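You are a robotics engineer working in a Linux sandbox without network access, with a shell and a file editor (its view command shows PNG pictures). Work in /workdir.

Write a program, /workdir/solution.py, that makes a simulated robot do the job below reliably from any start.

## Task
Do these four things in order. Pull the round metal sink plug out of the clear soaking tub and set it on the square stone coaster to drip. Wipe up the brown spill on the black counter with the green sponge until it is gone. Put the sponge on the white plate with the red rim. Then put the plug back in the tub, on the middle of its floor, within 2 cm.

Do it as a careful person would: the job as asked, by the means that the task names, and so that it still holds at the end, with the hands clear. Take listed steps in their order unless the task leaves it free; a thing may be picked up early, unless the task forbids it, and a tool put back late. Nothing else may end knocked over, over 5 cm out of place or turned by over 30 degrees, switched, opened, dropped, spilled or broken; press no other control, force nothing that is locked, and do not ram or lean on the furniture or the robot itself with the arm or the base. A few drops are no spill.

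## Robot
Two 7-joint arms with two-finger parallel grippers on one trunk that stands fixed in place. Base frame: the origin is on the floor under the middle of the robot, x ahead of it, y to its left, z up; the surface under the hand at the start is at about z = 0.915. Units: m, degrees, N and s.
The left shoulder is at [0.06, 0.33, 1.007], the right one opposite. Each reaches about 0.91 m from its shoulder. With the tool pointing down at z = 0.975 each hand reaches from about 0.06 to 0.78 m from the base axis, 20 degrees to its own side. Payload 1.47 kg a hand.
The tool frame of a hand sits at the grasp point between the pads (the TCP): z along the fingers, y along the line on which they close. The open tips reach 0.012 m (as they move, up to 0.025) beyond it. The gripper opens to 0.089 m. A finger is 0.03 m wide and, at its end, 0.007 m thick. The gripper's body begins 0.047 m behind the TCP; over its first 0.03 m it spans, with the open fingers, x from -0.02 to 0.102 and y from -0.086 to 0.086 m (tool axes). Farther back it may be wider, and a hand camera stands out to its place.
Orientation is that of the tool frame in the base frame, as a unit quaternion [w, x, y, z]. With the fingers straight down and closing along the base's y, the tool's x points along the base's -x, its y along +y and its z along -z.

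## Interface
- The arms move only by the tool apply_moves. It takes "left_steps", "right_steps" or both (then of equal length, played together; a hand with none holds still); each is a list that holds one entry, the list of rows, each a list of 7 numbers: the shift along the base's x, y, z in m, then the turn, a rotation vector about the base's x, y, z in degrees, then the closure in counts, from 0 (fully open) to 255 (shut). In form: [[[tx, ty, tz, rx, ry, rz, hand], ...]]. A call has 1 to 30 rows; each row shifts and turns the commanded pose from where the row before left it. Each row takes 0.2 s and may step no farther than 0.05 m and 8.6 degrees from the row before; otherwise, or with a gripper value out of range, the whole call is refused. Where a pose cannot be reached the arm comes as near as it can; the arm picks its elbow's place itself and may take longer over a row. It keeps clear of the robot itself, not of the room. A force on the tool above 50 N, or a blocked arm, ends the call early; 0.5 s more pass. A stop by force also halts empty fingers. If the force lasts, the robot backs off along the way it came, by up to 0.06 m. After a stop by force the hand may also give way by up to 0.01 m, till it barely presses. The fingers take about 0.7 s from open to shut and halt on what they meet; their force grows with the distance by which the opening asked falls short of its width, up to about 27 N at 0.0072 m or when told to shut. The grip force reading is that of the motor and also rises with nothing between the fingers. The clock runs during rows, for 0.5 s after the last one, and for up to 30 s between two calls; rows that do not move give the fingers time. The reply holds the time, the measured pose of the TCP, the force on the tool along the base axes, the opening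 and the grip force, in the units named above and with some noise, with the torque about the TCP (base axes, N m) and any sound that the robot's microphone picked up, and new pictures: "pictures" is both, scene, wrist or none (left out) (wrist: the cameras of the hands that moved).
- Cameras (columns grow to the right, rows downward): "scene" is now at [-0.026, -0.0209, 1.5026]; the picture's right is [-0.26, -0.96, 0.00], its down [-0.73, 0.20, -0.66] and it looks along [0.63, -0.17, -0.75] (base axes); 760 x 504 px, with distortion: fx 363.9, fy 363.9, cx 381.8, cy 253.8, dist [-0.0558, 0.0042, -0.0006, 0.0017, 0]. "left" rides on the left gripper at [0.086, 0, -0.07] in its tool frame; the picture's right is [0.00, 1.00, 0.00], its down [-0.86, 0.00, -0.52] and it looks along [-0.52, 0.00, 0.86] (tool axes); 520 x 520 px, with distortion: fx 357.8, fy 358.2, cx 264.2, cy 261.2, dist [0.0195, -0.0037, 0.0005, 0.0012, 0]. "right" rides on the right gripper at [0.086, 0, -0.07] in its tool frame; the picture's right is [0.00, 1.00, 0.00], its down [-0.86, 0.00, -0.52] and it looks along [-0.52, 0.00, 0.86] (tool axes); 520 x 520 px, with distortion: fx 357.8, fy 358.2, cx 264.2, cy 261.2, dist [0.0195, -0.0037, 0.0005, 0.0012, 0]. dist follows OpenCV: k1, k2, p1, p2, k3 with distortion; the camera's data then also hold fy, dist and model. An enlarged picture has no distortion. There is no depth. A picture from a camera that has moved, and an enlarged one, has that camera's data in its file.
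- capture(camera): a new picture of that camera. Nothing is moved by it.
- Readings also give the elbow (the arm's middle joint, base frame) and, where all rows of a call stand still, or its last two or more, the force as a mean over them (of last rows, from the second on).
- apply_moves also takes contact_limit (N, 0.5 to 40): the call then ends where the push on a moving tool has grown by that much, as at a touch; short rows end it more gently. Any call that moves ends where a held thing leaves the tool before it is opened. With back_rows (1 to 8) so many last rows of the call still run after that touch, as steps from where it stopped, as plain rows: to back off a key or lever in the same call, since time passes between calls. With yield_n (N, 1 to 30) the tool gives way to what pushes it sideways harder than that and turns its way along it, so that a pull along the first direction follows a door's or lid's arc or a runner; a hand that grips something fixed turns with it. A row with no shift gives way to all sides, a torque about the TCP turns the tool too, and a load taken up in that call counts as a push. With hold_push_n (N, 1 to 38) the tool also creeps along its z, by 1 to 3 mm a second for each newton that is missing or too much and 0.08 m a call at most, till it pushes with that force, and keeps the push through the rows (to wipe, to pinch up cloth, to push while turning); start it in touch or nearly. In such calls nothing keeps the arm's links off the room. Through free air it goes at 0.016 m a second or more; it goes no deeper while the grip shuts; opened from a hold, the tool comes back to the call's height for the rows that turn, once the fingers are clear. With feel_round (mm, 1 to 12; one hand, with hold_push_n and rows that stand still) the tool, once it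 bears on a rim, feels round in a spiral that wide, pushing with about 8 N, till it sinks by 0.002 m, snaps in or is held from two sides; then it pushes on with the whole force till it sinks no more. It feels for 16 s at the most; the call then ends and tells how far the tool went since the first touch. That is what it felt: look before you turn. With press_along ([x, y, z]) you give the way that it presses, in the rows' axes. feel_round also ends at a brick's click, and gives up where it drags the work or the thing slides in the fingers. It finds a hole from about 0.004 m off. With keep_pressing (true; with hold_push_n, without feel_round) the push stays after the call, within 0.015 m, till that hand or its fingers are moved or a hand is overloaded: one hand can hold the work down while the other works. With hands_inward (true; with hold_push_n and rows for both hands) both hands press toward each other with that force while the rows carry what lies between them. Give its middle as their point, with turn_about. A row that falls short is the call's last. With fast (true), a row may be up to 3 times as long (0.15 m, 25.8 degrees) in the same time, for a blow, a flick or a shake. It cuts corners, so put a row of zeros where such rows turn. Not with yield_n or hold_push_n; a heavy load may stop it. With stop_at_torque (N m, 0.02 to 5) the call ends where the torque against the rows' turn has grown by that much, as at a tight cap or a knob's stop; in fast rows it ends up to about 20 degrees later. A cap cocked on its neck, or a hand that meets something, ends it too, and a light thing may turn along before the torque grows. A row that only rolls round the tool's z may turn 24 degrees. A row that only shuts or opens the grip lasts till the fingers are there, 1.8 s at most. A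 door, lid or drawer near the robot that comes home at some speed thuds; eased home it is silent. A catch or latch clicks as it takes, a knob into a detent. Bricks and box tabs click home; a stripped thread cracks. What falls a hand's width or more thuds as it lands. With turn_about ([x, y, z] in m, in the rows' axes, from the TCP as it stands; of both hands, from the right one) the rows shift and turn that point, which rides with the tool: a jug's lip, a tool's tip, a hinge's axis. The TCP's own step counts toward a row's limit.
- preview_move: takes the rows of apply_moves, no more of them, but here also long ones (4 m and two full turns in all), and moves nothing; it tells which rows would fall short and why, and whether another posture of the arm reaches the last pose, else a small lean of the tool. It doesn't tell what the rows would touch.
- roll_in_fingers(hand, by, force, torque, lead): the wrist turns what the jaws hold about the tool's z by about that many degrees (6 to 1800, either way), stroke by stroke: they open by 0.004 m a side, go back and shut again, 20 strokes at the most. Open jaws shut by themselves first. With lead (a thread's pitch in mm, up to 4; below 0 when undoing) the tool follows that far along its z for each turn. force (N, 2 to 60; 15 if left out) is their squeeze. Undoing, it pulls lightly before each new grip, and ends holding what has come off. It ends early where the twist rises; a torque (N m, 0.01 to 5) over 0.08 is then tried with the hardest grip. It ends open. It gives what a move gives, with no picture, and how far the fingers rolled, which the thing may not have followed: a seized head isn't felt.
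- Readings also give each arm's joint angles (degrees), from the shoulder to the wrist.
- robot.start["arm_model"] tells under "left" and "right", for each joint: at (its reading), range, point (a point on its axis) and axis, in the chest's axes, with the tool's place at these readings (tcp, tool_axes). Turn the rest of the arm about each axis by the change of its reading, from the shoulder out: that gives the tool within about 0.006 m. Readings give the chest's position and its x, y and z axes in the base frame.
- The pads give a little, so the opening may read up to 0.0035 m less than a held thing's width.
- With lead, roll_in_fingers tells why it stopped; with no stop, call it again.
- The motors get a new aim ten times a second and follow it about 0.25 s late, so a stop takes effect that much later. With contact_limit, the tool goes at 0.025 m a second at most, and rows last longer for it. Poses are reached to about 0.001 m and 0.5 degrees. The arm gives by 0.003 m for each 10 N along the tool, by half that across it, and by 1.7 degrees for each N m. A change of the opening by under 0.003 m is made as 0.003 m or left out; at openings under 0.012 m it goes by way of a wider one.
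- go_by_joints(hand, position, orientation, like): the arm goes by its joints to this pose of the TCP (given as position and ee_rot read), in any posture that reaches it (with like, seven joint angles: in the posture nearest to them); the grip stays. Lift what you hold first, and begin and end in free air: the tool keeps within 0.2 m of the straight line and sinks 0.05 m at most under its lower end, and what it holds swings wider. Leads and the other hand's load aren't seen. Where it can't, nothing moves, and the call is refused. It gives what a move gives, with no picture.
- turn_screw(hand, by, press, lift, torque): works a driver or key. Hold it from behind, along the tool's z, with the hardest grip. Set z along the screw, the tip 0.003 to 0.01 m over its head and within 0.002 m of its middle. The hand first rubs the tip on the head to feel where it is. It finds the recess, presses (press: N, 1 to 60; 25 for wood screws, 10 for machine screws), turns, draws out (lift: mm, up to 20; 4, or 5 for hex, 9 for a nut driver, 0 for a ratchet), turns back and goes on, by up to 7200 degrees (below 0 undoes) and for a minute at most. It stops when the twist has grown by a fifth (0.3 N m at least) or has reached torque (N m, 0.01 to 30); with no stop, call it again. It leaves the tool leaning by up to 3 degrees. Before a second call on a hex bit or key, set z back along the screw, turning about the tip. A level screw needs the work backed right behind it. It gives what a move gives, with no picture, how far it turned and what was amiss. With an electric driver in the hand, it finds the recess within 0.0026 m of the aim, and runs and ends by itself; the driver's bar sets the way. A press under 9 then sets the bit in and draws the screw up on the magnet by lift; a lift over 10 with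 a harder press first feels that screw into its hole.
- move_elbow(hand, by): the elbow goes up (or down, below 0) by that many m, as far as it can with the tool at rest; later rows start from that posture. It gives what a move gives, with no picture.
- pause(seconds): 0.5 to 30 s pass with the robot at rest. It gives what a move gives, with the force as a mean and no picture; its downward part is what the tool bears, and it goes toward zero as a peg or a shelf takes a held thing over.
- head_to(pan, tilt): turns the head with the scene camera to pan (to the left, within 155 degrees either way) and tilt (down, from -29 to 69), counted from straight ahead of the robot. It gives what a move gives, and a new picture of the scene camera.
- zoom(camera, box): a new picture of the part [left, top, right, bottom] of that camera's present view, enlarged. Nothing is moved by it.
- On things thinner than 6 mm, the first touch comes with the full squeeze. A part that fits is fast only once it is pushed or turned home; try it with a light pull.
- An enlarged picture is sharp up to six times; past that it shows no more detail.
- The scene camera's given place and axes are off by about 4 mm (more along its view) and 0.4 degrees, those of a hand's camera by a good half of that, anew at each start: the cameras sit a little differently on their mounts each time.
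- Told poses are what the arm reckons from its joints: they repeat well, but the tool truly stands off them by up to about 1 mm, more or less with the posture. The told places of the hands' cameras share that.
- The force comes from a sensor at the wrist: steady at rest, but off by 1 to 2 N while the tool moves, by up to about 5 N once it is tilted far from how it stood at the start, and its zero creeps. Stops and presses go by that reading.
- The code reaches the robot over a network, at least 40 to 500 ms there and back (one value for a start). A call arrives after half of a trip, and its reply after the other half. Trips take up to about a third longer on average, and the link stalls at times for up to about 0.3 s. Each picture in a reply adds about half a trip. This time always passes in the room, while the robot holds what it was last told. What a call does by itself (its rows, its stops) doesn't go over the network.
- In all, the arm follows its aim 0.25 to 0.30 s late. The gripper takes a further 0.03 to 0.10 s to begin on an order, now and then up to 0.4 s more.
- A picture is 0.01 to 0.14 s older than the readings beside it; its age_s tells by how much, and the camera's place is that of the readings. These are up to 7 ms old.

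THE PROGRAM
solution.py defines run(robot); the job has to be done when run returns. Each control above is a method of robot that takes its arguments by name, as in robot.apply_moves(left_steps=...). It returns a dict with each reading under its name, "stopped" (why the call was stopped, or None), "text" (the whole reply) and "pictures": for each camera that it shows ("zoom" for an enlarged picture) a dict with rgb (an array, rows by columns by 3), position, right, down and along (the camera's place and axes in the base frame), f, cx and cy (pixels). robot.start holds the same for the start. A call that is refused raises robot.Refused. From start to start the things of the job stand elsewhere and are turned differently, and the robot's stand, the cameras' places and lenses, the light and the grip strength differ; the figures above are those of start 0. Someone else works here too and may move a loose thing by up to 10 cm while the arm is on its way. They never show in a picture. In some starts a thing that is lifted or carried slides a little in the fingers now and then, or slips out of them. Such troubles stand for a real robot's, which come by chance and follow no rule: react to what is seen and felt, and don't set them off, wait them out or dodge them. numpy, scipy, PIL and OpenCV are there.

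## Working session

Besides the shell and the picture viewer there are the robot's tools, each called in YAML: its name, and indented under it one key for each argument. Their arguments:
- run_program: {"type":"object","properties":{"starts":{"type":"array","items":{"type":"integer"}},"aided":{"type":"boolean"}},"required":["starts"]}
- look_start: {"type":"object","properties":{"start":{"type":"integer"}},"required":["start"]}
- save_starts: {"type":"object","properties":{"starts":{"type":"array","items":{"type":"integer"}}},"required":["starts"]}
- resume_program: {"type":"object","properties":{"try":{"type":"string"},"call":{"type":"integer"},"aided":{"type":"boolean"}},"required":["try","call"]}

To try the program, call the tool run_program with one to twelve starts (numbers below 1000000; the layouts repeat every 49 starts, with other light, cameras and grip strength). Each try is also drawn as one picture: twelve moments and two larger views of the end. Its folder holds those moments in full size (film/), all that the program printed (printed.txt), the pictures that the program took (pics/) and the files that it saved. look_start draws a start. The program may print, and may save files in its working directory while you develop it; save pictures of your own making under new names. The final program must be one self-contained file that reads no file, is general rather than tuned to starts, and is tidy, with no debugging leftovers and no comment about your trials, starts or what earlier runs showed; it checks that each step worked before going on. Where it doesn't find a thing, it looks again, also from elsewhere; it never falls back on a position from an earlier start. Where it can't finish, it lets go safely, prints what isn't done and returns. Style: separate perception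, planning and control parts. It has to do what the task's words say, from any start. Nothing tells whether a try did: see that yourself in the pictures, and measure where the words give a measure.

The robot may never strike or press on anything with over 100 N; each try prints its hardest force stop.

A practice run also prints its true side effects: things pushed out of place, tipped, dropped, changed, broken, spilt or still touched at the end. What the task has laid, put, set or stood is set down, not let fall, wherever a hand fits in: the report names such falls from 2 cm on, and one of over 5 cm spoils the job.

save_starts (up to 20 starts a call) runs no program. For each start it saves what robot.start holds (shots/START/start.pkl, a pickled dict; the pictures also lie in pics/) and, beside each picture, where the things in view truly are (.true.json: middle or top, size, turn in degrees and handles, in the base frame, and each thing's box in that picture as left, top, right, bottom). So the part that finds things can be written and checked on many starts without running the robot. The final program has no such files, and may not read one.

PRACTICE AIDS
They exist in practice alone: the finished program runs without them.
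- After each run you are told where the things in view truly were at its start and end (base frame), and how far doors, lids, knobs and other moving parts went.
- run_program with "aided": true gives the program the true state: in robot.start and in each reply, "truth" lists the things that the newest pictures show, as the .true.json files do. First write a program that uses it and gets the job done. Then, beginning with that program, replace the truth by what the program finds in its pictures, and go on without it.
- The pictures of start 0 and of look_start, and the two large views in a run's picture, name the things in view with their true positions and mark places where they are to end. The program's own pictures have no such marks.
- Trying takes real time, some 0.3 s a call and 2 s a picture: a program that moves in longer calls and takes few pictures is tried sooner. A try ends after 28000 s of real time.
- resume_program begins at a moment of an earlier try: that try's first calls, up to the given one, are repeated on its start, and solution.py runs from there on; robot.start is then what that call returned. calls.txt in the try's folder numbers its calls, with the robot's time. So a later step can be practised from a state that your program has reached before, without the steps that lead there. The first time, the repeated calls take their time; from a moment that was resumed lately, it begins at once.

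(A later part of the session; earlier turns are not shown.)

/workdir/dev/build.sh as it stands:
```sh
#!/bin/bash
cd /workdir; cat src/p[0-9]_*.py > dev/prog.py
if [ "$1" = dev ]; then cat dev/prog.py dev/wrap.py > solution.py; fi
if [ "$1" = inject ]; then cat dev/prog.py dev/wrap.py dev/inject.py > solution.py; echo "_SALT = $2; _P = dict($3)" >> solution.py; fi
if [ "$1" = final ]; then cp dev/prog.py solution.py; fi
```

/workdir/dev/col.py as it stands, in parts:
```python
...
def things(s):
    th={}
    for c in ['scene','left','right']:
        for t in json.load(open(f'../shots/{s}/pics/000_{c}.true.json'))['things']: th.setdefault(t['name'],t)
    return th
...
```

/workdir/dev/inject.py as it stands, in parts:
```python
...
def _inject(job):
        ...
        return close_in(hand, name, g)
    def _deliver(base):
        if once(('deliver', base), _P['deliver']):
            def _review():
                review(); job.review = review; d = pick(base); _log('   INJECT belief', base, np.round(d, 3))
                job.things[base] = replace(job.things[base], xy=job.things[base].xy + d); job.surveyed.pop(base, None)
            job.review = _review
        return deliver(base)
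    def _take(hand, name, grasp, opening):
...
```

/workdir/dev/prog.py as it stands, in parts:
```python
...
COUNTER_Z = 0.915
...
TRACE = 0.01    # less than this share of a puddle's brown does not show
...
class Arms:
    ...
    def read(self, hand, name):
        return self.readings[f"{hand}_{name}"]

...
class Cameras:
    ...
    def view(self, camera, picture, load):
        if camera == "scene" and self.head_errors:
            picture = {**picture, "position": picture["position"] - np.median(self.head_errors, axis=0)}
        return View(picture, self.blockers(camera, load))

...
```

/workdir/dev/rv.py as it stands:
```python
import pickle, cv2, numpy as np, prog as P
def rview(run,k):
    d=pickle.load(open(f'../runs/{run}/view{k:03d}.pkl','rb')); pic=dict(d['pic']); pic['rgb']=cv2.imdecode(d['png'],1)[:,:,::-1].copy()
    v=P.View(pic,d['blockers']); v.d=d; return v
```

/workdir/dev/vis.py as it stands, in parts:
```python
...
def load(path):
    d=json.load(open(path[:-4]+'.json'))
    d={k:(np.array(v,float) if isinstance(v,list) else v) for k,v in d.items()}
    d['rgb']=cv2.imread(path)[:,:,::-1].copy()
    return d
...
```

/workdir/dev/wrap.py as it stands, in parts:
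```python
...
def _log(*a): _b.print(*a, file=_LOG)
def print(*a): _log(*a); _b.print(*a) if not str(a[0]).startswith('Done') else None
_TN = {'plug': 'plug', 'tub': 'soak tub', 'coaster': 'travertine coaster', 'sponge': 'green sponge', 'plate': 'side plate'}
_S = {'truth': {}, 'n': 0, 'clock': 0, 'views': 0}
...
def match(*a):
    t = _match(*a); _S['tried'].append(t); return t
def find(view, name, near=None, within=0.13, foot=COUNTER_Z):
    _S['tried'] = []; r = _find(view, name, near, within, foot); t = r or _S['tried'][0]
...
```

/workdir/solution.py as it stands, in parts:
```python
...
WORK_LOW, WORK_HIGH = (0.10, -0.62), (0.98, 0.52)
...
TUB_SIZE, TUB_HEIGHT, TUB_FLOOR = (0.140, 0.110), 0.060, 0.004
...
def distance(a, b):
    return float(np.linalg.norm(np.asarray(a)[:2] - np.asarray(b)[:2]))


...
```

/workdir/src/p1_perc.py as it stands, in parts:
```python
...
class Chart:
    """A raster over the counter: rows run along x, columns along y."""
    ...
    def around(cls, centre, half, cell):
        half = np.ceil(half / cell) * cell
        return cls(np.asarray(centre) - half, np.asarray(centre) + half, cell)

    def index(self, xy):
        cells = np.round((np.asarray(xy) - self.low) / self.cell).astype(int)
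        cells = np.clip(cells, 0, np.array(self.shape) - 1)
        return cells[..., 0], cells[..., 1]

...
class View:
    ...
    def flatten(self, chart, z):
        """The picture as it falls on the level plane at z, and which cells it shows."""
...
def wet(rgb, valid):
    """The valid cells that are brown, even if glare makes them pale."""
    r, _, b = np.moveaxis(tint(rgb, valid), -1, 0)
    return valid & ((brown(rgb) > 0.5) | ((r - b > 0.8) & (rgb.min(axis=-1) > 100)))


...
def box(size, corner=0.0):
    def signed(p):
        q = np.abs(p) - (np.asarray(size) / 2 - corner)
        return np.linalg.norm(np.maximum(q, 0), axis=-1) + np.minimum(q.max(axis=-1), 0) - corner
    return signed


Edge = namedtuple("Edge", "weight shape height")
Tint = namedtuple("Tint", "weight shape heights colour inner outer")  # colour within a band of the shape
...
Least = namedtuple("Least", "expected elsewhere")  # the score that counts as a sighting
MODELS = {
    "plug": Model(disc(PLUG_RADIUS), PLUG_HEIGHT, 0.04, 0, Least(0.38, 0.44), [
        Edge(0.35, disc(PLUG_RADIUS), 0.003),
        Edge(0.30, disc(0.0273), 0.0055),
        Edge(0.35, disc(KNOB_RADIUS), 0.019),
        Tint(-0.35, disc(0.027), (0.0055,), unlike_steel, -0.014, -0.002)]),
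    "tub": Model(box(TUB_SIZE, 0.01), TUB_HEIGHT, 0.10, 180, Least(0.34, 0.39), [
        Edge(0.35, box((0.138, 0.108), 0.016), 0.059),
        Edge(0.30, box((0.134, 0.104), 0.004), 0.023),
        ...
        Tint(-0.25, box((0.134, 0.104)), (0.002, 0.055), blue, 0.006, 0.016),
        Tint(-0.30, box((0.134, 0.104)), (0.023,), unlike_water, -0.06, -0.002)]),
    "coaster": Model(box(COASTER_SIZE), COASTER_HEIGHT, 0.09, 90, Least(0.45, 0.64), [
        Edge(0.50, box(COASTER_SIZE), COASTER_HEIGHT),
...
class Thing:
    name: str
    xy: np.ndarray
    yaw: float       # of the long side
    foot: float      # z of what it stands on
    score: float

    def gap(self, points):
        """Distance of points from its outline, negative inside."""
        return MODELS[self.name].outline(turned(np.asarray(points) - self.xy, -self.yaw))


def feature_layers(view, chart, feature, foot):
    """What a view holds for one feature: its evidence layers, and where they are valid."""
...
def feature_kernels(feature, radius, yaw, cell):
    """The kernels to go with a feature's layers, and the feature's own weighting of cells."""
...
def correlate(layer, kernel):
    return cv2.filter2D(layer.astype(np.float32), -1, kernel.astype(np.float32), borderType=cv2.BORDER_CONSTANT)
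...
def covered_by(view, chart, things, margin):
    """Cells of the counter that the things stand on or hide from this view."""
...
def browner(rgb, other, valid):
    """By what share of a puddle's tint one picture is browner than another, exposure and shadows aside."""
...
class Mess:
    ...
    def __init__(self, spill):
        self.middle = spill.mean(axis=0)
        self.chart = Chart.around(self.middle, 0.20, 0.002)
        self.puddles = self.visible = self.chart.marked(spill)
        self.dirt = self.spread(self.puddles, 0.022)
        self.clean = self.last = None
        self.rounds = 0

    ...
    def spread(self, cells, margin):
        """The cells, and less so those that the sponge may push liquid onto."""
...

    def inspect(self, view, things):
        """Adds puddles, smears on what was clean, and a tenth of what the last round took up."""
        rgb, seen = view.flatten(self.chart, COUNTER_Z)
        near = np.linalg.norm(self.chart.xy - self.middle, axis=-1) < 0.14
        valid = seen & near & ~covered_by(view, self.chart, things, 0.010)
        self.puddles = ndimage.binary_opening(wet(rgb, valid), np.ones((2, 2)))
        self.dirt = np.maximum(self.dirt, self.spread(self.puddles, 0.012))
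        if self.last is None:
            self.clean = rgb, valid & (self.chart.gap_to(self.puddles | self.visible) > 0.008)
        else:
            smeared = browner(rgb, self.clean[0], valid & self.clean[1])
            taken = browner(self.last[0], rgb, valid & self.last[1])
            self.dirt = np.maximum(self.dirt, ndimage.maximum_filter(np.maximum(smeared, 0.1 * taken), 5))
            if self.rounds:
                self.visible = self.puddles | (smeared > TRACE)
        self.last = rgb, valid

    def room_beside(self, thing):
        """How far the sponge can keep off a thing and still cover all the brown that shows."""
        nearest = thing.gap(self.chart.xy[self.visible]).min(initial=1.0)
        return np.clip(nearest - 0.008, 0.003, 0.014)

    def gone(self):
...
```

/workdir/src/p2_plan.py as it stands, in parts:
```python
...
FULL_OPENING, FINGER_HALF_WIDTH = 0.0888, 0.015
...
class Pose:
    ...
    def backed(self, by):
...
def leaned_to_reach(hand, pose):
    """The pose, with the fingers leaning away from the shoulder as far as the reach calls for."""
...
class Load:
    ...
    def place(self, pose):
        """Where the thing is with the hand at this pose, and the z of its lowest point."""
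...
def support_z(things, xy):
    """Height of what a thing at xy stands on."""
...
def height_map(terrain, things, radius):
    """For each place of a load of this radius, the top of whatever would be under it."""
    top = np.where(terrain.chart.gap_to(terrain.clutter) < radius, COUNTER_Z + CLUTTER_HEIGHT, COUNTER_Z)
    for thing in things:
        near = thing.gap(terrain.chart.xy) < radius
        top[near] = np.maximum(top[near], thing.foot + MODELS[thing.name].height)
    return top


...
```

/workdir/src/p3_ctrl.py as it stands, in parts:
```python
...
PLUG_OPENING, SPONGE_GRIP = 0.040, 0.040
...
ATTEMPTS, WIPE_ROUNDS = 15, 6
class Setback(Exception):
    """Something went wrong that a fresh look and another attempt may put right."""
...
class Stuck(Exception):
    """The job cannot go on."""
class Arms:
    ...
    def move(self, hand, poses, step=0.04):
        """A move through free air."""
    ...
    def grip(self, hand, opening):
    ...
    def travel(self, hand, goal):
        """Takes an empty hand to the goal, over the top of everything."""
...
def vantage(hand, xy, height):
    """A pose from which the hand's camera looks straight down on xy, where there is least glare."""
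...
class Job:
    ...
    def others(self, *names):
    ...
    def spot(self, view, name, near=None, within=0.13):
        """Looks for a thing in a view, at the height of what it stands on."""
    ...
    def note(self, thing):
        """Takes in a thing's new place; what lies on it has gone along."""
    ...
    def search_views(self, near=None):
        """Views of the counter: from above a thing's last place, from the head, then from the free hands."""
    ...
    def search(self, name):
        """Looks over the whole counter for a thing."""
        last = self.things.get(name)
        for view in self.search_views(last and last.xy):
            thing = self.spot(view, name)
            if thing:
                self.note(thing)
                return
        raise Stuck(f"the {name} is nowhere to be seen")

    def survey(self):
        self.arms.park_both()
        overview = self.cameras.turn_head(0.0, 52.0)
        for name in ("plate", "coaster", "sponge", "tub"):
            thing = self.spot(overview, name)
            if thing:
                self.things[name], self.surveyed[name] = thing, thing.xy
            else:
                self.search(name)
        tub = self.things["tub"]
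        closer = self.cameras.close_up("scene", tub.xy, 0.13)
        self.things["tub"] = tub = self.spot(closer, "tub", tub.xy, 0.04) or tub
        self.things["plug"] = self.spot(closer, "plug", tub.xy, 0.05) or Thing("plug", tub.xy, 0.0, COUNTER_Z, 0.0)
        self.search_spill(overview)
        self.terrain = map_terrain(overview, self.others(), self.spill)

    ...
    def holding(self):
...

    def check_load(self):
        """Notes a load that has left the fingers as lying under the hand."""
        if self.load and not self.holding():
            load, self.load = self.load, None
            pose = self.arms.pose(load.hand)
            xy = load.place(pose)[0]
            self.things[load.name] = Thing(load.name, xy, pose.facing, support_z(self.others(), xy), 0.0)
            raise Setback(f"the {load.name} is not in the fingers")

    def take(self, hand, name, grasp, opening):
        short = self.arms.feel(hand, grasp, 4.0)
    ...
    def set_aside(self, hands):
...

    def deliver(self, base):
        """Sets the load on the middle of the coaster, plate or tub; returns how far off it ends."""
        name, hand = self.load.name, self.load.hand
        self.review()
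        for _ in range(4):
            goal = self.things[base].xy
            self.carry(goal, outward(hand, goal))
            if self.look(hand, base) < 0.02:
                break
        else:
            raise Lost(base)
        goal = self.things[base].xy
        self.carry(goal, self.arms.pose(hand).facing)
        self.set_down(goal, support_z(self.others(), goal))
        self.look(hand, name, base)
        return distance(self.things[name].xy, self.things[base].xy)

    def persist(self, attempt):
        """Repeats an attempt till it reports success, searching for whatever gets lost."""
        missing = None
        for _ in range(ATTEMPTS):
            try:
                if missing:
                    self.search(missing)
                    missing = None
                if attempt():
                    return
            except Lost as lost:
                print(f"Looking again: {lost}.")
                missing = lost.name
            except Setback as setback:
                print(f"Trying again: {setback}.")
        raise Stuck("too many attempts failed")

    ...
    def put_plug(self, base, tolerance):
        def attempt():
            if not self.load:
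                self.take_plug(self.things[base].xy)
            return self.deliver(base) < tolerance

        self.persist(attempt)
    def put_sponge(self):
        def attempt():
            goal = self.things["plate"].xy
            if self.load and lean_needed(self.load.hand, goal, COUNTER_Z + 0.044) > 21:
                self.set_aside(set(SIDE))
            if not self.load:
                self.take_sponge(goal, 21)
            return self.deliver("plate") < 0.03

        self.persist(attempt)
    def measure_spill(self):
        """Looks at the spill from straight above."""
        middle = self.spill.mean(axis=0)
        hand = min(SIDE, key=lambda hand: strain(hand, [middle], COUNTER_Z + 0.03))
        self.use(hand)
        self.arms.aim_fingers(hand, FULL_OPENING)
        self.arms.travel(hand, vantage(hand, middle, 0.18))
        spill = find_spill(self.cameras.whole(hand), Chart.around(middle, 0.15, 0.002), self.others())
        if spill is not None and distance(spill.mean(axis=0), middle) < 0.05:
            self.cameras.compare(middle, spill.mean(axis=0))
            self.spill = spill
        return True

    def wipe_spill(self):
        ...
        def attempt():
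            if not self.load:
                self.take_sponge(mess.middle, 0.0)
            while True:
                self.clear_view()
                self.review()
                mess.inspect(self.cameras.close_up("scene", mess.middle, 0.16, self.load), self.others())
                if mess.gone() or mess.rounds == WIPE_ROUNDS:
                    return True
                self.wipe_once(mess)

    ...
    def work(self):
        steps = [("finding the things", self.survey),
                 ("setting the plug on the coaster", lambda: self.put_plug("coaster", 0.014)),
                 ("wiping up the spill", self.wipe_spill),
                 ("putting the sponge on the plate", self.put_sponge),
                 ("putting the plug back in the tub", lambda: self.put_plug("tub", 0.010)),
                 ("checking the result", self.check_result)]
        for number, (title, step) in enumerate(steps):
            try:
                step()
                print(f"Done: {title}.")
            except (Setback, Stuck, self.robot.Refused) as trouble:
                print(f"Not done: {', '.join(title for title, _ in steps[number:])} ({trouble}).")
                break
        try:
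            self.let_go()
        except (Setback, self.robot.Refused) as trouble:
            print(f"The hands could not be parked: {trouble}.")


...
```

View /workdir/dev/m1.png

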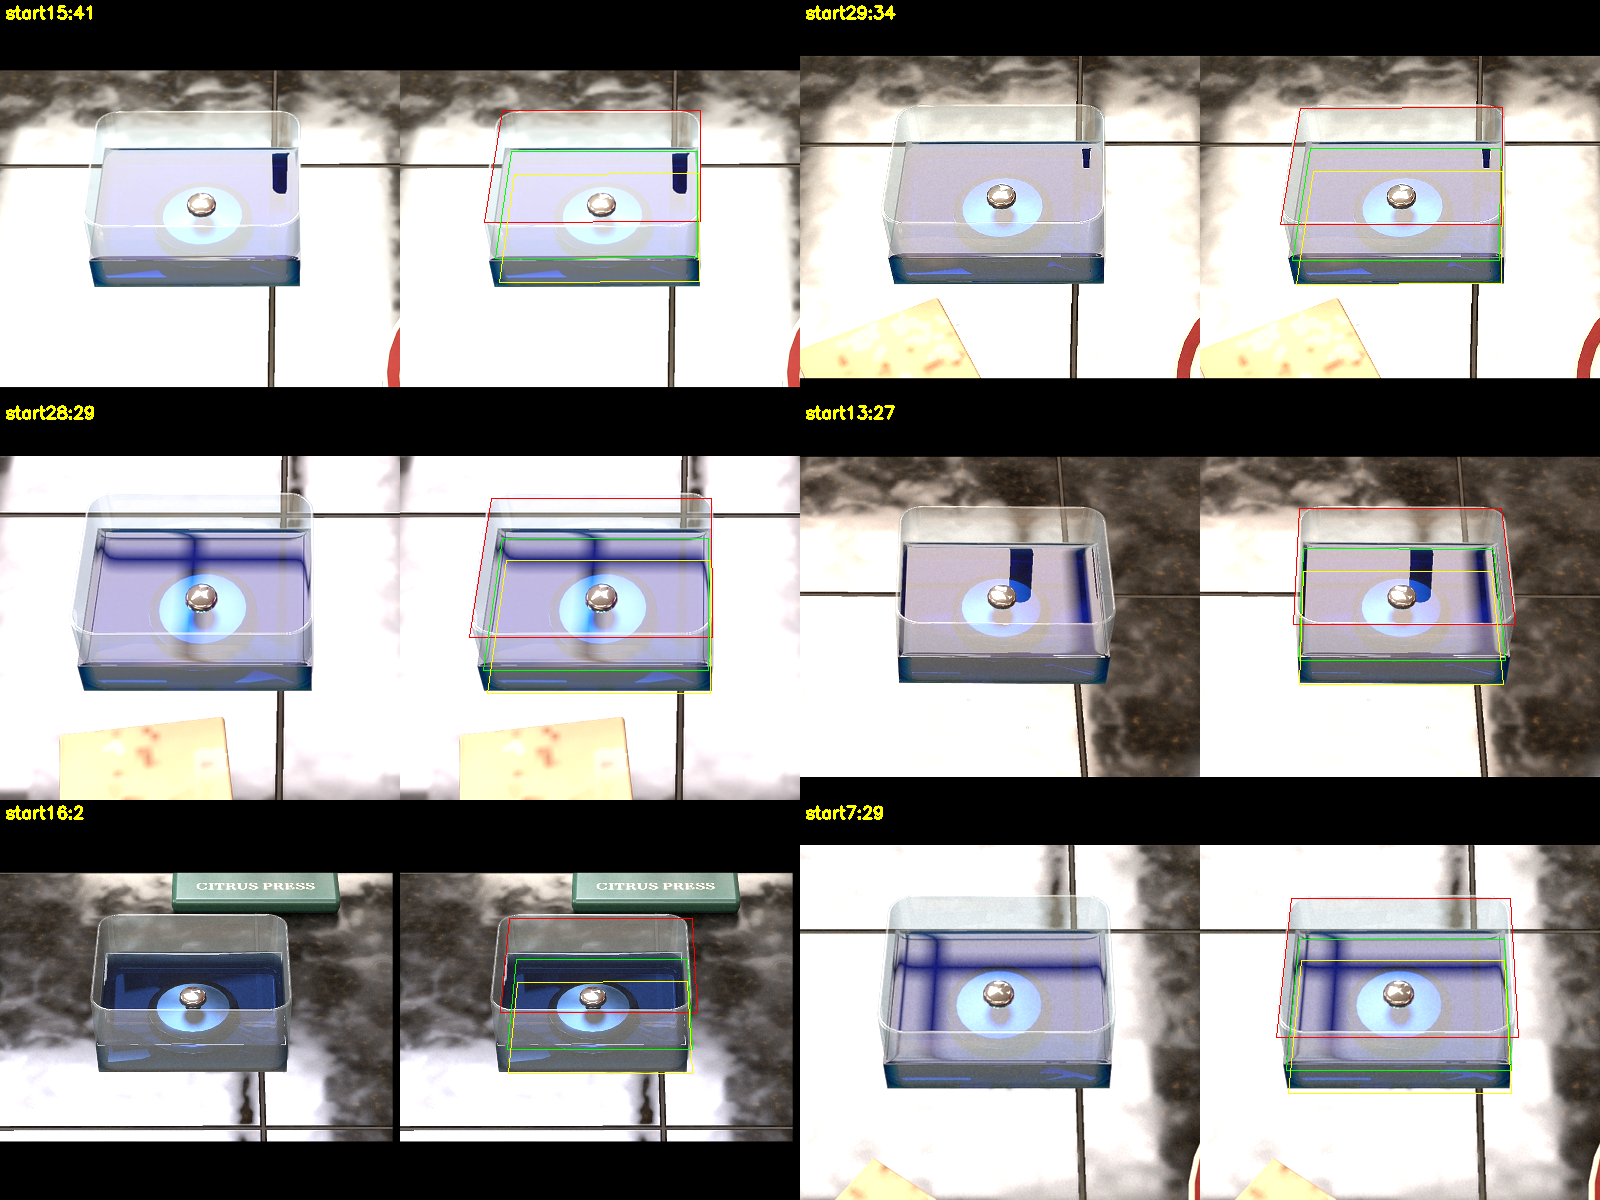

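View /workdir/dev/m2.png

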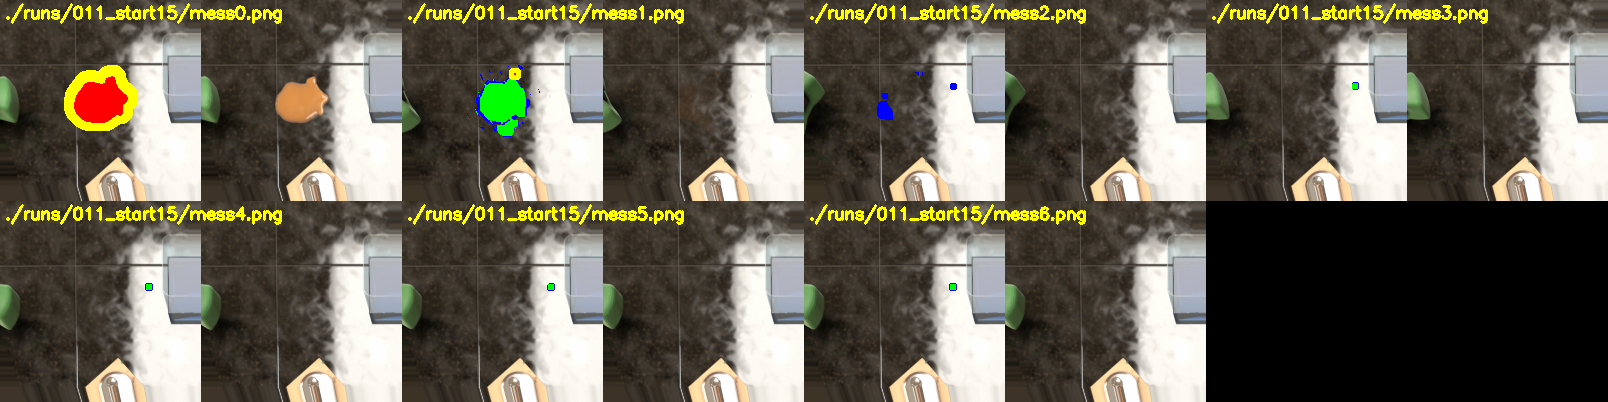

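```bash
cd /workdir/dev; cat > t_tubw.py <<'E'
import os; os.environ['OMP_NUM_THREADS']='1'; os.environ['OPENBLAS_NUM_THREADS']='1'
from rv import *
import pickle,sys,glob,re,multiprocessing as mp
cv2.setNumThreads(1)
B=P.box
FE=[P.Edge(1,B((0.138,0.108),0.016),0.059),P.Edge(1,B((0.134,0.104),0.004),0.023),P.Edge(1,B((0.136,0.106),0.004),0.0),
    P.Tint(1,B((0.134,0.104)),(0.023,),P.blue,-0.02,-0.002),P.Tint(1,B((0.134,0.104)),(0.002,0.055),P.blue,0.006,0.016),P.Tint(1,B((0.134,0.104)),(0.023,),P.unlike_water,-0.06,-0.002),
    P.Tint(1,B((0.134,0.104)),(0.0,),P.blue,-0.012,-0.002),P.Tint(1,B((0.134,0.104)),(0.0,0.023),P.blue,0.003,0.012)]
def job(a):
    run,k=a; v=rview(run,k); c=np.array(v.d['truth']['soak tub']['top'][:2]); ch=P.Chart.around(c,0.15,0.003); out=[]
    for f in FE:
        layers,seen=P.feature_layers(v,ch,f,0.915); ks,cover=P.feature_kernels(f,0.10,90,0.003)
        out.append((sum(P.correlate(l,kk) for l,kk in zip(layers,ks))/np.maximum(P.correlate(seen,cover),0.55))[34:67,34:67])
    off=np.zeros(2)
    if v.position[2]>1.4:
        v1=rview(run,1); es=[]
        for n,t in (('coaster','travertine coaster'),('plate','side plate')):
            T=v1.d['truth'][t]; x=np.array((T.get('centre') or T.get('top'))[:2]); es.append(P.match(v1,n,0.915,x-0.025,x+0.025).xy-x)
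        off=np.mean(es,0)+(v.position-v1.position)[:2]
    return run,k,v.position[2]>1.4,np.array(out),off
if __name__=='__main__':
    J=[]
    for d in sorted(glob.glob('../runs/00[89]_*')+glob.glob('../runs/011_*')):
        f=d+'/log.txt' if os.path.exists(d+'/log.txt') else d+'/printed.txt'
        ks=sorted({int(m) for m in re.findall(r'FIND v(\d+) tub',open(f).read())})
        J+=[(os.path.basename(d),k) for k in ks]
    with mp.Pool(2) as p: R=p.map(job,J,4)
    pickle.dump(R,open('/tmp/tubw.pkl','wb')); print(len(R))
E
time python3 t_tubw.py; cat > t_tubw2.py <<'E'
import pickle,numpy as np
R=pickle.load(open('/tmp/tubw.pkl','rb')); g=(np.arange(33)-16)*0.003; XY=np.stack(np.meshgrid(g,g,indexing='ij'),-1)
def ev(w):
    s=''
    for head in (True,False):
        E=[];S=[];M=[]
        for run,k,h,m,off in R:
            if h!=head: continue
            sc=np.tensordot(w,m,1); p=np.unravel_index(sc.argmax(),sc.shape); e=np.linalg.norm(XY[p]-off); E.append(e); S.append(sc.max())
            d=np.linalg.norm(XY-off,axis=-1); M.append(sc[d<0.009].max()-sc[d>0.016].max())
        E=np.array(E); s+=' | %s err>12mm %d/%d max %.0f p90 %.1f minscore %.2f p10 %.2f margin min %.2f p10 %.2f'%('head' if head else 'wrist',(E>0.012).sum(),len(E),E.max()*1e3,np.percentile(E,90)*1e3,min(S),np.percentile(S,10),min(M),np.percentile(M,10))
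    print(w,s)
for w in ([.35,.3,.1,.25,-.25,-.3,0,0],[.25,.3,.25,.25,-.25,-.3,0,0],[.2,.3,.3,.25,-.25,-.3,0,0],[.2,.35,.25,.25,-.25,-.3,0,0],[.25,.3,.25,.15,-.25,-.3,.1,0],[.25,.3,.25,.25,0,-.3,0,-.25],[.25,.3,.25,.15,0,-.3,.1,-.25],[.2,.3,.3,.15,0,-.3,.1,-.25],[.15,.35,.3,.25,0,-.3,0,-.25],[.2,.3,.3,.25,-.1,-.15,0,-.15]): ev(np.array(w))
E
python3 t_tubw2.py
```

```text
316
[ 0.35  0.3   0.1   0.25 -0.25 -0.3   0.    0.  ]  | head err>12mm 25/205 max 24 p90 15.5 minscore 0.36 p10 0.44 margin min -0.11 p10 -0.00 | wrist err>12mm 0/111 max 9 p90 6.0 minscore 0.68 p10 0.79 margin min 0.14 p10 0.20
[ 0.25  0.3   0.25  0.25 -0.25 -0.3   0.    0.  ]  | head err>12mm 2/205 max 13 p90 5.9 minscore 0.36 p10 0.45 margin min -0.02 p10 0.06 | wrist err>12mm 0/111 max 9 p90 6.0 minscore 0.71 p10 0.83 margin min 0.14 p10 0.20
[ 0.2   0.3   0.3   0.25 -0.25 -0.3   0.    0.  ]  | head err>12mm 2/205 max 13 p90 6.1 minscore 0.37 p10 0.45 margin min 0.01 p10 0.08 | wrist err>12mm 0/111 max 9 p90 6.0 minscore 0.71 p10 0.83 margin min 0.14 p10 0.19
[ 0.2   0.35  0.25  0.25 -0.25 -0.3   0.    0.  ]  | head err>12mm 3/205 max 18 p90 6.3 minscore 0.38 p10 0.46 margin min -0.01 p10 0.07 | wrist err>12mm 0/111 max 9 p90 6.0 minscore 0.71 p10 0.84 margin min 0.15 p10 0.20
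[ 0.25  0.3   0.25  0.15 -0.25 -0.3   0.1   0.  ]  | head err>12mm 0/205 max 11 p90 5.6 minscore 0.38 p10 0.45 margin min 0.02 p10 0.08 | wrist err>12mm 0/111 max 9 p90 6.0 minscore 0.71 p10 0.81 margin min 0.14 p10 0.19
[ 0.25  0.3   0.25  0.25  0.   -0.3   0.   -0.25]  | head err>12mm 2/205 max 13 p90 5.9 minscore 0.36 p10 0.45 margin min -0.00 p10 0.07 | wrist err>12mm 0/111 max 7 p90 4.2 minscore 0.70 p10 0.80 margin min 0.18 p10 0.22
[ 0.25  0.3   0.25  0.15  0.   -0.3   0.1  -0.25]  | head err>12mm 0/205 max 11 p90 5.7 minscore 0.37 p10 0.45 margin min 0.04 p10 0.09 | wrist err>12mm 0/111 max 7 p90 6.0 minscore 0.70 p10 0.79 margin min 0.17 p10 0.21
[ 0.2   0.3   0.3   0.15  0.   -0.3   0.1  -0.25]  | head err>12mm 0/205 max 11 p90 5.9 minscore 0.38 p10 0.45 margin min 0.05 p10 0.09 | wrist err>12mm 0/111 max 9 p90 6.0 minscore 0.71 p10 0.79 margin min 0.15 p10 0.20
[ 0.15  0.35  0.3   0.25  0.   -0.3   0.   -0.25]  | head err>12mm 0/205 max 11 p90 6.2 minscore 0.38 p10 0.46 margin min 0.03 p10 0.08 | wrist err>12mm 0/111 max 9 p90 6.0 minscore 0.72 p10 0.81 margin min 0.17 p10 0.21
[ 0.2   0.3   0.3   0.25 -0.1  -0.15  0.   -0.15]  | head err>12mm 0/205 max 11 p90 5.9 minscore 0.38 p10 0.45 margin min 0.02 p10 0.07 | wrist err>12mm 0/111 max 7 p90 6.0 minscore 0.72 p10 0.82 margin min 0.15 p10 0.20
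real	0m43.390s
user	1m22.032s
sys	0m0.866s
```

```bash
cd /workdir && python3 - <<'E'
p='src/p1_perc.py'; s=open(p).read()
old=s[s.index('        Edge(0.35, box((0.138, 0.108), 0.016), 0.059),'):s.index('        Tint(-0.30, box((0.134, 0.104)), (0.023,), unlike_water')]
s=s.replace(old,'''        Edge(0.20, box((0.138, 0.108), 0.016), 0.059),
        Edge(0.30, box((0.134, 0.104), 0.004), 0.023),
        Edge(0.30, box((0.136, 0.106), 0.004), 0.0),
        Tint(0.25, box((0.134, 0.104)), (0.023,), blue, -0.02, -0.002),
        Tint(-0.25, box((0.134, 0.104)), (0.0, 0.023), blue, 0.003, 0.012),
''')
old=s[s.index('    def inspect(self, view, things):'):s.index('    def room_beside(')]
s=s.replace(old,'''    def inspect(self, view, things):
        """Adds puddles, what has been smeared since the last look, and a tenth of what has been taken up."""
        rgb, seen = view.flatten(self.chart, COUNTER_Z)
        near = np.linalg.norm(self.chart.xy - self.middle, axis=-1) < 0.14
        valid = seen & near & ~covered_by(view, self.chart, things, 0.010)
        self.puddles = ndimage.binary_opening(wet(rgb, valid), np.ones((2, 2)))
        self.dirt = np.maximum(self.dirt, self.spread(self.puddles, 0.012))
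        if self.last:
            before, both = self.last[0], valid & self.last[1]
            smeared, taken = browner(rgb, before, both), browner(before, rgb, both)
            self.dirt = np.maximum(self.dirt, ndimage.maximum_filter(np.maximum(smeared, 0.1 * taken), 5))
            if self.rounds:
                self.visible = self.puddles | (smeared > TRACE)
        self.last = rgb, valid

''')
s=s.replace("        self.clean = self.last = None\n","        self.last = None\n")
open(p,'w').write(s)
E
dev/build.sh dev; cd dev; python3 lint.py; python3 - <<'E'
exec(open('t_tubw2.py').read().split('for w in')[0]); ev(np.array([.2,.3,.3,.25,0,-.3,0,-.25]))
E
time python3 t_scores.py '011_*' tub,plug,coaster 2
```

```text
undefined {}
unused ['run']
odd attrs []
long [] 1334 lines
[ 0.2   0.3   0.3   0.25  0.   -0.3   0.   -0.25]  | head err>12mm 0/205 max 11 p90 5.9 minscore 0.37 p10 0.45 margin min 0.03 p10 0.08 | wrist err>12mm 0/111 max 7 p90 6.0 minscore 0.71 p10 0.80 margin min 0.17 p10 0.21
tub head whole 41 median 0.28 0.40 start11 v23 [0.225, 0.033] | 0.37 start6 v1 [0.228, 0.0] | 0.37 start28 v25 [0.237, 0.387] | 0.36 start11 v1 [0.228, 0.027]
tub head zoom 49 median 0.13 0.37 start28 v29 [0.413, -0.113] | 0.35 start29 v4 [0.507, -0.112] | 0.34 start29 v34 [0.508, -0.118] | 0.34 start20 v30 [0.448, -0.023]
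tub wrist whole 11 median 0.24 0.30 start20 v8 [0.391, 0.091] | 0.27 start16 v28 [0.489, 0.204] | 0.27 start7 v35 [0.429, 0.121] | 0.26 start15 v47 [0.537, 0.204]
tub wrist zoom 98 median 0.29 0.40 start15 v45 [0.639, 0.089] | 0.40 start11 v9 [0.594, 0.161] | 0.40 start12 v24 [0.615, 0.039] | 0.40 start16 v24 [0.763, 0.039]
plug head whole 41 median 0.30 0.38 start21 v5 [0.299, 0.096] | 0.37 start19 v30 [0.701, -0.023] | 0.37 start15 v7 [0.522, 0.055] | 0.37 start16 v26 [0.704, -0.026]
plug head zoom 49 median 0.29 0.38 start21 v19 [0.597, 0.111] | 0.38 start21 v17 [0.597, 0.111] | 0.38 start21 v13 [0.597, 0.111] | 0.38 start21 v15 [0.595, 0.11]
plug wrist whole 11 median 0.26 0.37 start11 v35 [0.239, 0.322] | 0.31 start29 v10 [0.669, 0.337] | 0.30 start28 v35 [0.229, 0.332] | 0.28 start16 v8 [0.617, 0.298]
plug wrist zoom 98 median 0.27 0.44 start19 v4 [0.613, -0.024] | 0.43 start15 v35 [0.222, 0.283] | 0.40 start12 v10 [0.796, 0.294] | 0.39 start7 v31 [0.38, 0.075]
coaster head whole 41 median 0.47 0.60 start13 v23 [0.592, -0.272] | 0.56 start15 v37 [0.184, 0.499] | 0.54 start13 v5 [0.586, -0.275] | 0.52 start13 v1 [0.13, 0.37]
coaster head zoom 49 median 0.36 0.62 start13 v27 [0.406, -0.027] | 0.45 start13 v13 [0.482, 0.139] | 0.45 start7 v29 [0.297, -0.155] | 0.45 start13 v15 [0.482, 0.091]
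coaster wrist whole 11 median 0.41 0.57 start15 v47 [0.346, 0.391] | 0.51 start11 v35 [0.223, 0.173] | 0.47 start20 v8 [0.332, 0.17] | 0.47 start29 v10 [0.33, 0.232]
coaster wrist zoom 98 median 0.33 0.61 start29 v8 [0.434, 0.258] | 0.56 start6 v7 [0.265, -0.015] | 0.53 start29 v26 [0.344, -0.175] | 0.52 start28 v21 [0.301, -0.149]
real	5m35.895s
user	10m51.204s
sys	0m3.136s
```

```bash
cd /workdir && python3 - <<'E'
p='src/p1_perc.py'; s=open(p).read()
s=s.replace('Least(0.38, 0.44)','Least(0.41, 0.47)').replace('Least(0.34, 0.39)','Least(0.42, 0.47)').replace('Least(0.45, 0.64)','Least(0.50, 0.67)')
open(p,'w').write(s)
p='src/p3_ctrl.py'; s=open(p).read()
s=s.replace('''            thing = self.spot(overview, name)
            if thing:
                self.things[name], self.surveyed[name] = thing, thing.xy
            else:
                self.search(name)
''','''            self.things[name] = thing = match(overview, name, COUNTER_Z, WORK_LOW, WORK_HIGH)
            if thing.score >= MODELS[name].least.elsewhere:
                self.surveyed[name] = thing.xy
            else:
                self.search(name)
''')
s=s.replace('''        last = self.things.get(name)
        for view in self.search_views(last and last.xy):''','''        for view in self.search_views(self.things[name].xy):''')
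s=s.replace('''        self.things["tub"] = tub = self.spot(closer, "tub", tub.xy, 0.04) or tub
''','')
open(p,'w').write(s)
p='dev/wrap.py'; s=open(p).read()
s=s.replace('''    t = _match(*a); _S['tried'].append(t); return t
''','''    t = _match(*a); _S.setdefault('tried', []).append(t)
    if a[0].id == 1:
        T = _S['truth'].get(_TN[t.name]); _log('   SURVEY %s %s score %.2f %s' % (t.name, np.round(t.xy, 3).tolist(), t.score, 'err %s' % np.round((t.xy - (T.get('centre') or T.get('top'))[:2]) * 1000).astype(int).tolist() if T else ''))
    return t
''')
open(p,'w').write(s)
E
sed -n '/def search_views/,/def search_spill/p' src/p3_ctrl.py; dev/build.sh inject 1 "close=0.5, deliver=0.5, take=0.5, set=0.0, drop=0.0, drops=0"; cd dev; python3 lint.py; python3 -c "import ast;ast.parse(open('../solution.py').read())"
```

```text
    def search_views(self, near=None):
        """Views of the counter: from above a thing's last place, from the head, then from the free hands."""
        if near is not None and not self.load:
            hand = min(SIDE, key=lambda hand: strain(hand, [near], TRAVEL_Z))
            self.use(hand)
            self.arms.travel(hand, vantage(hand, near, 0.22))
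            yield self.cameras.whole(hand)
        self.clear_view()
        yield self.cameras.whole("scene", self.load)
        for hand, side in SIDE.items():
            if not (self.load and self.load.hand == hand):
                for x, y in ((0.56, 0.10), (0.38, 0.10), (0.40, 0.32), (0.62, 0.30)):
                    self.arms.travel(hand, vantage(hand, np.array([x, side * y]), 0.26))
                    yield self.cameras.whole(hand, self.load)
                self.arms.park(hand)

    def search(self, name):
        """Looks over the whole counter for a thing."""
        for view in self.search_views(self.things[name].xy):
            thing = self.spot(view, name)
            if thing:
                self.note(thing)
                return
        raise Stuck(f"the {name} is nowhere to be seen")

    def survey(self):
        self.arms.park_both()
        overview = self.cameras.turn_head(0.0, 52.0)
        for name in ("plate", "coaster", "sponge", "tub"):
            self.things[name] = thing = match(overview, name, COUNTER_Z, WORK_LOW, WORK_HIGH)
            if thing.score >= MODELS[name].least.elsewhere:
                self.surveyed[name] = thing.xy
            else:
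                self.search(name)
        tub = self.things["tub"]
        closer = self.cameras.close_up("scene", tub.xy, 0.13)
        self.things["plug"] = self.spot(closer, "plug", tub.xy, 0.05) or Thing("plug", tub.xy, 0.0, COUNTER_Z, 0.0)
        self.search_spill(overview)
        self.terrain = map_terrain(overview, self.others(), self.spill)

    def search_spill(self, overview):
undefined {}
unused ['run']
odd attrs []
long [] 1332 lines
```

```bash
cd /workdir && python3 - <<'E'
p='src/p1_perc.py'; s=open(p).read()
s=s.replace('''    score: float

    def gap''','''    score: float
    doubt: float = 0.0

    def gap''')
s=s.replace('''    xy: np.ndarray
    yaw: float       # of the long side
    foot: float      # z of what it stands on
    score: float
    doubt: float = 0.0
''','''    xy: np.ndarray
    yaw: float          # of the long side
    foot: float         # z of what it stands on
    score: float = 0.0
    doubt: float = 0.0  # how far from here it may be while it is lost
''')
open(p,'w').write(s)
p='src/p2_plan.py'; s=open(p).read()
s=s.replace("        near = thing.gap(terrain.chart.xy) < radius\n","        near = thing.gap(terrain.chart.xy) < radius + thing.doubt\n")
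open(p,'w').write(s)
p='src/p3_ctrl.py'; s=open(p).read()
s=s.replace('''            self.arms.travel(hand, vantage(hand, near, 0.22))
''','''            self.arms.travel(hand, vantage(hand, np.clip(near, (0.30, -0.40), (0.70, 0.40)), 0.22))
''')
s=s.replace('''        for view in self.search_views(self.things[name].xy):
            thing = self.spot(view, name)
            if thing:
                self.note(thing)
                return
        raise Stuck(f"the {name} is nowhere to be seen")
''','''        self.things[name].doubt = 0.10
        for view in self.search_views(self.things[name].xy):
            thing = self.spot(view, name)
            if thing:
                self.note(thing)
                return
        if not self.load:
            raise Stuck(f"the {name} is nowhere to be seen")
        self.set_aside({self.load.hand})
        self.search(name)
''')
s=s.replace('Thing("plug", tub.xy, 0.0, COUNTER_Z, 0.0)','Thing("plug", tub.xy, 0.0, COUNTER_Z + TUB_FLOOR)')

# one way of noting where a load has gone
s=s.replace('''    def check_load(self):
        """Notes a load that has left the fingers as lying under the hand."""
        if self.load and not self.holding():
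            load, self.load = self.load, None
            pose = self.arms.pose(load.hand)
            xy = load.place(pose)[0]
            self.things[load.name] = Thing(load.name, xy, pose.facing, support_z(self.others(), xy), 0.0)
            raise Setback(f"the {load.name} is not in the fingers")
''','''    def unload(self):
        """Notes the load as lying under the hand."""
        load, self.load = self.load, None
        pose = self.arms.pose(load.hand)
        xy = load.place(pose)[0]
        self.things[load.name] = Thing(load.name, xy, pose.facing, support_z(self.others(), xy))
        return load

    def check_load(self):
        if self.load and not self.holding():
            raise Setback(f"the {self.unload().name} is not in the fingers")
''')
s=s.replace('''        load, self.load = self.load, None
        pose = self.arms.pose(load.hand)
        xy = load.place(pose)[0]
        self.things[load.name] = Thing(load.name, xy, pose.facing, support_z(self.others(), xy), 0.0)
        self.arms.grip(load.hand, PLUG_OPENING if load.name == "plug" else FULL_OPENING)
        self.arms.move(load.hand, [leaned_to_reach(load.hand, pose.backed(0.11))], 0.02)
''','''        load = self.unload()
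        self.arms.grip(load.hand, PLUG_OPENING if load.name == "plug" else FULL_OPENING)
        self.arms.move(load.hand, [leaned_to_reach(load.hand, self.arms.pose(load.hand).backed(0.11))], 0.02)
''')
s=s.replace('''    def deliver(self, base):
        """Sets the load on the middle of the coaster, plate or tub; returns how far off it ends."""''','''    def deliver(self, base, tolerance):
        """Sets the load on the middle of the coaster, plate or tub, and sees that it is there."""''')
s=s.replace('''        return distance(self.things[name].xy, self.things[base].xy)

    def persist(self, attempt):
        """Repeats an attempt till it reports success, searching for whatever gets lost."""''','''        off = distance(self.things[name].xy, self.things[base].xy)
        if off > tolerance:
            raise Setback(f"the {name} lies {100 * off:.1f} cm from the middle of the {base}")

    def persist(self, attempt):
        """Repeats an attempt till it goes through, searching for whatever gets lost."""''')
s=s.replace('''                if attempt():
                    return
''','''                return attempt()
''')
s=s.replace("            return self.deliver(base) < tolerance\n","            self.deliver(base, tolerance)\n")
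s=s.replace('''            return self.deliver("plate") < 0.03\n''','''            self.deliver("plate", 0.03)\n''')
s=s.replace('''            self.spill = spill
        return True
''','''            self.spill = spill
''')
s=s.replace('''                if mess.gone() or mess.rounds == WIPE_ROUNDS:
                    return True
''','''                if mess.gone() or mess.rounds == WIPE_ROUNDS:
                    return
''')
s=s.replace('''("finding the things", self.survey)''','''("finding the things", lambda: self.persist(self.survey))''')
open(p,'w').write(s)
p='dev/inject.py'; s=open(p).read()
s=s.replace("def _deliver(base):","def _deliver(base, tol):").replace("return deliver(base)","return deliver(base, tol)")
open(p,'w').write(s)
E
dev/build.sh inject 1 "close=0.5, deliver=0.5, take=0.5, set=0.0, drop=0.0, drops=0"; cd dev; python3 lint.py; python3 -c "import ast;ast.parse(open('../solution.py').read())"
```

```text
undefined {}
unused ['run']
odd attrs []
long [1036] 1337 lines
```

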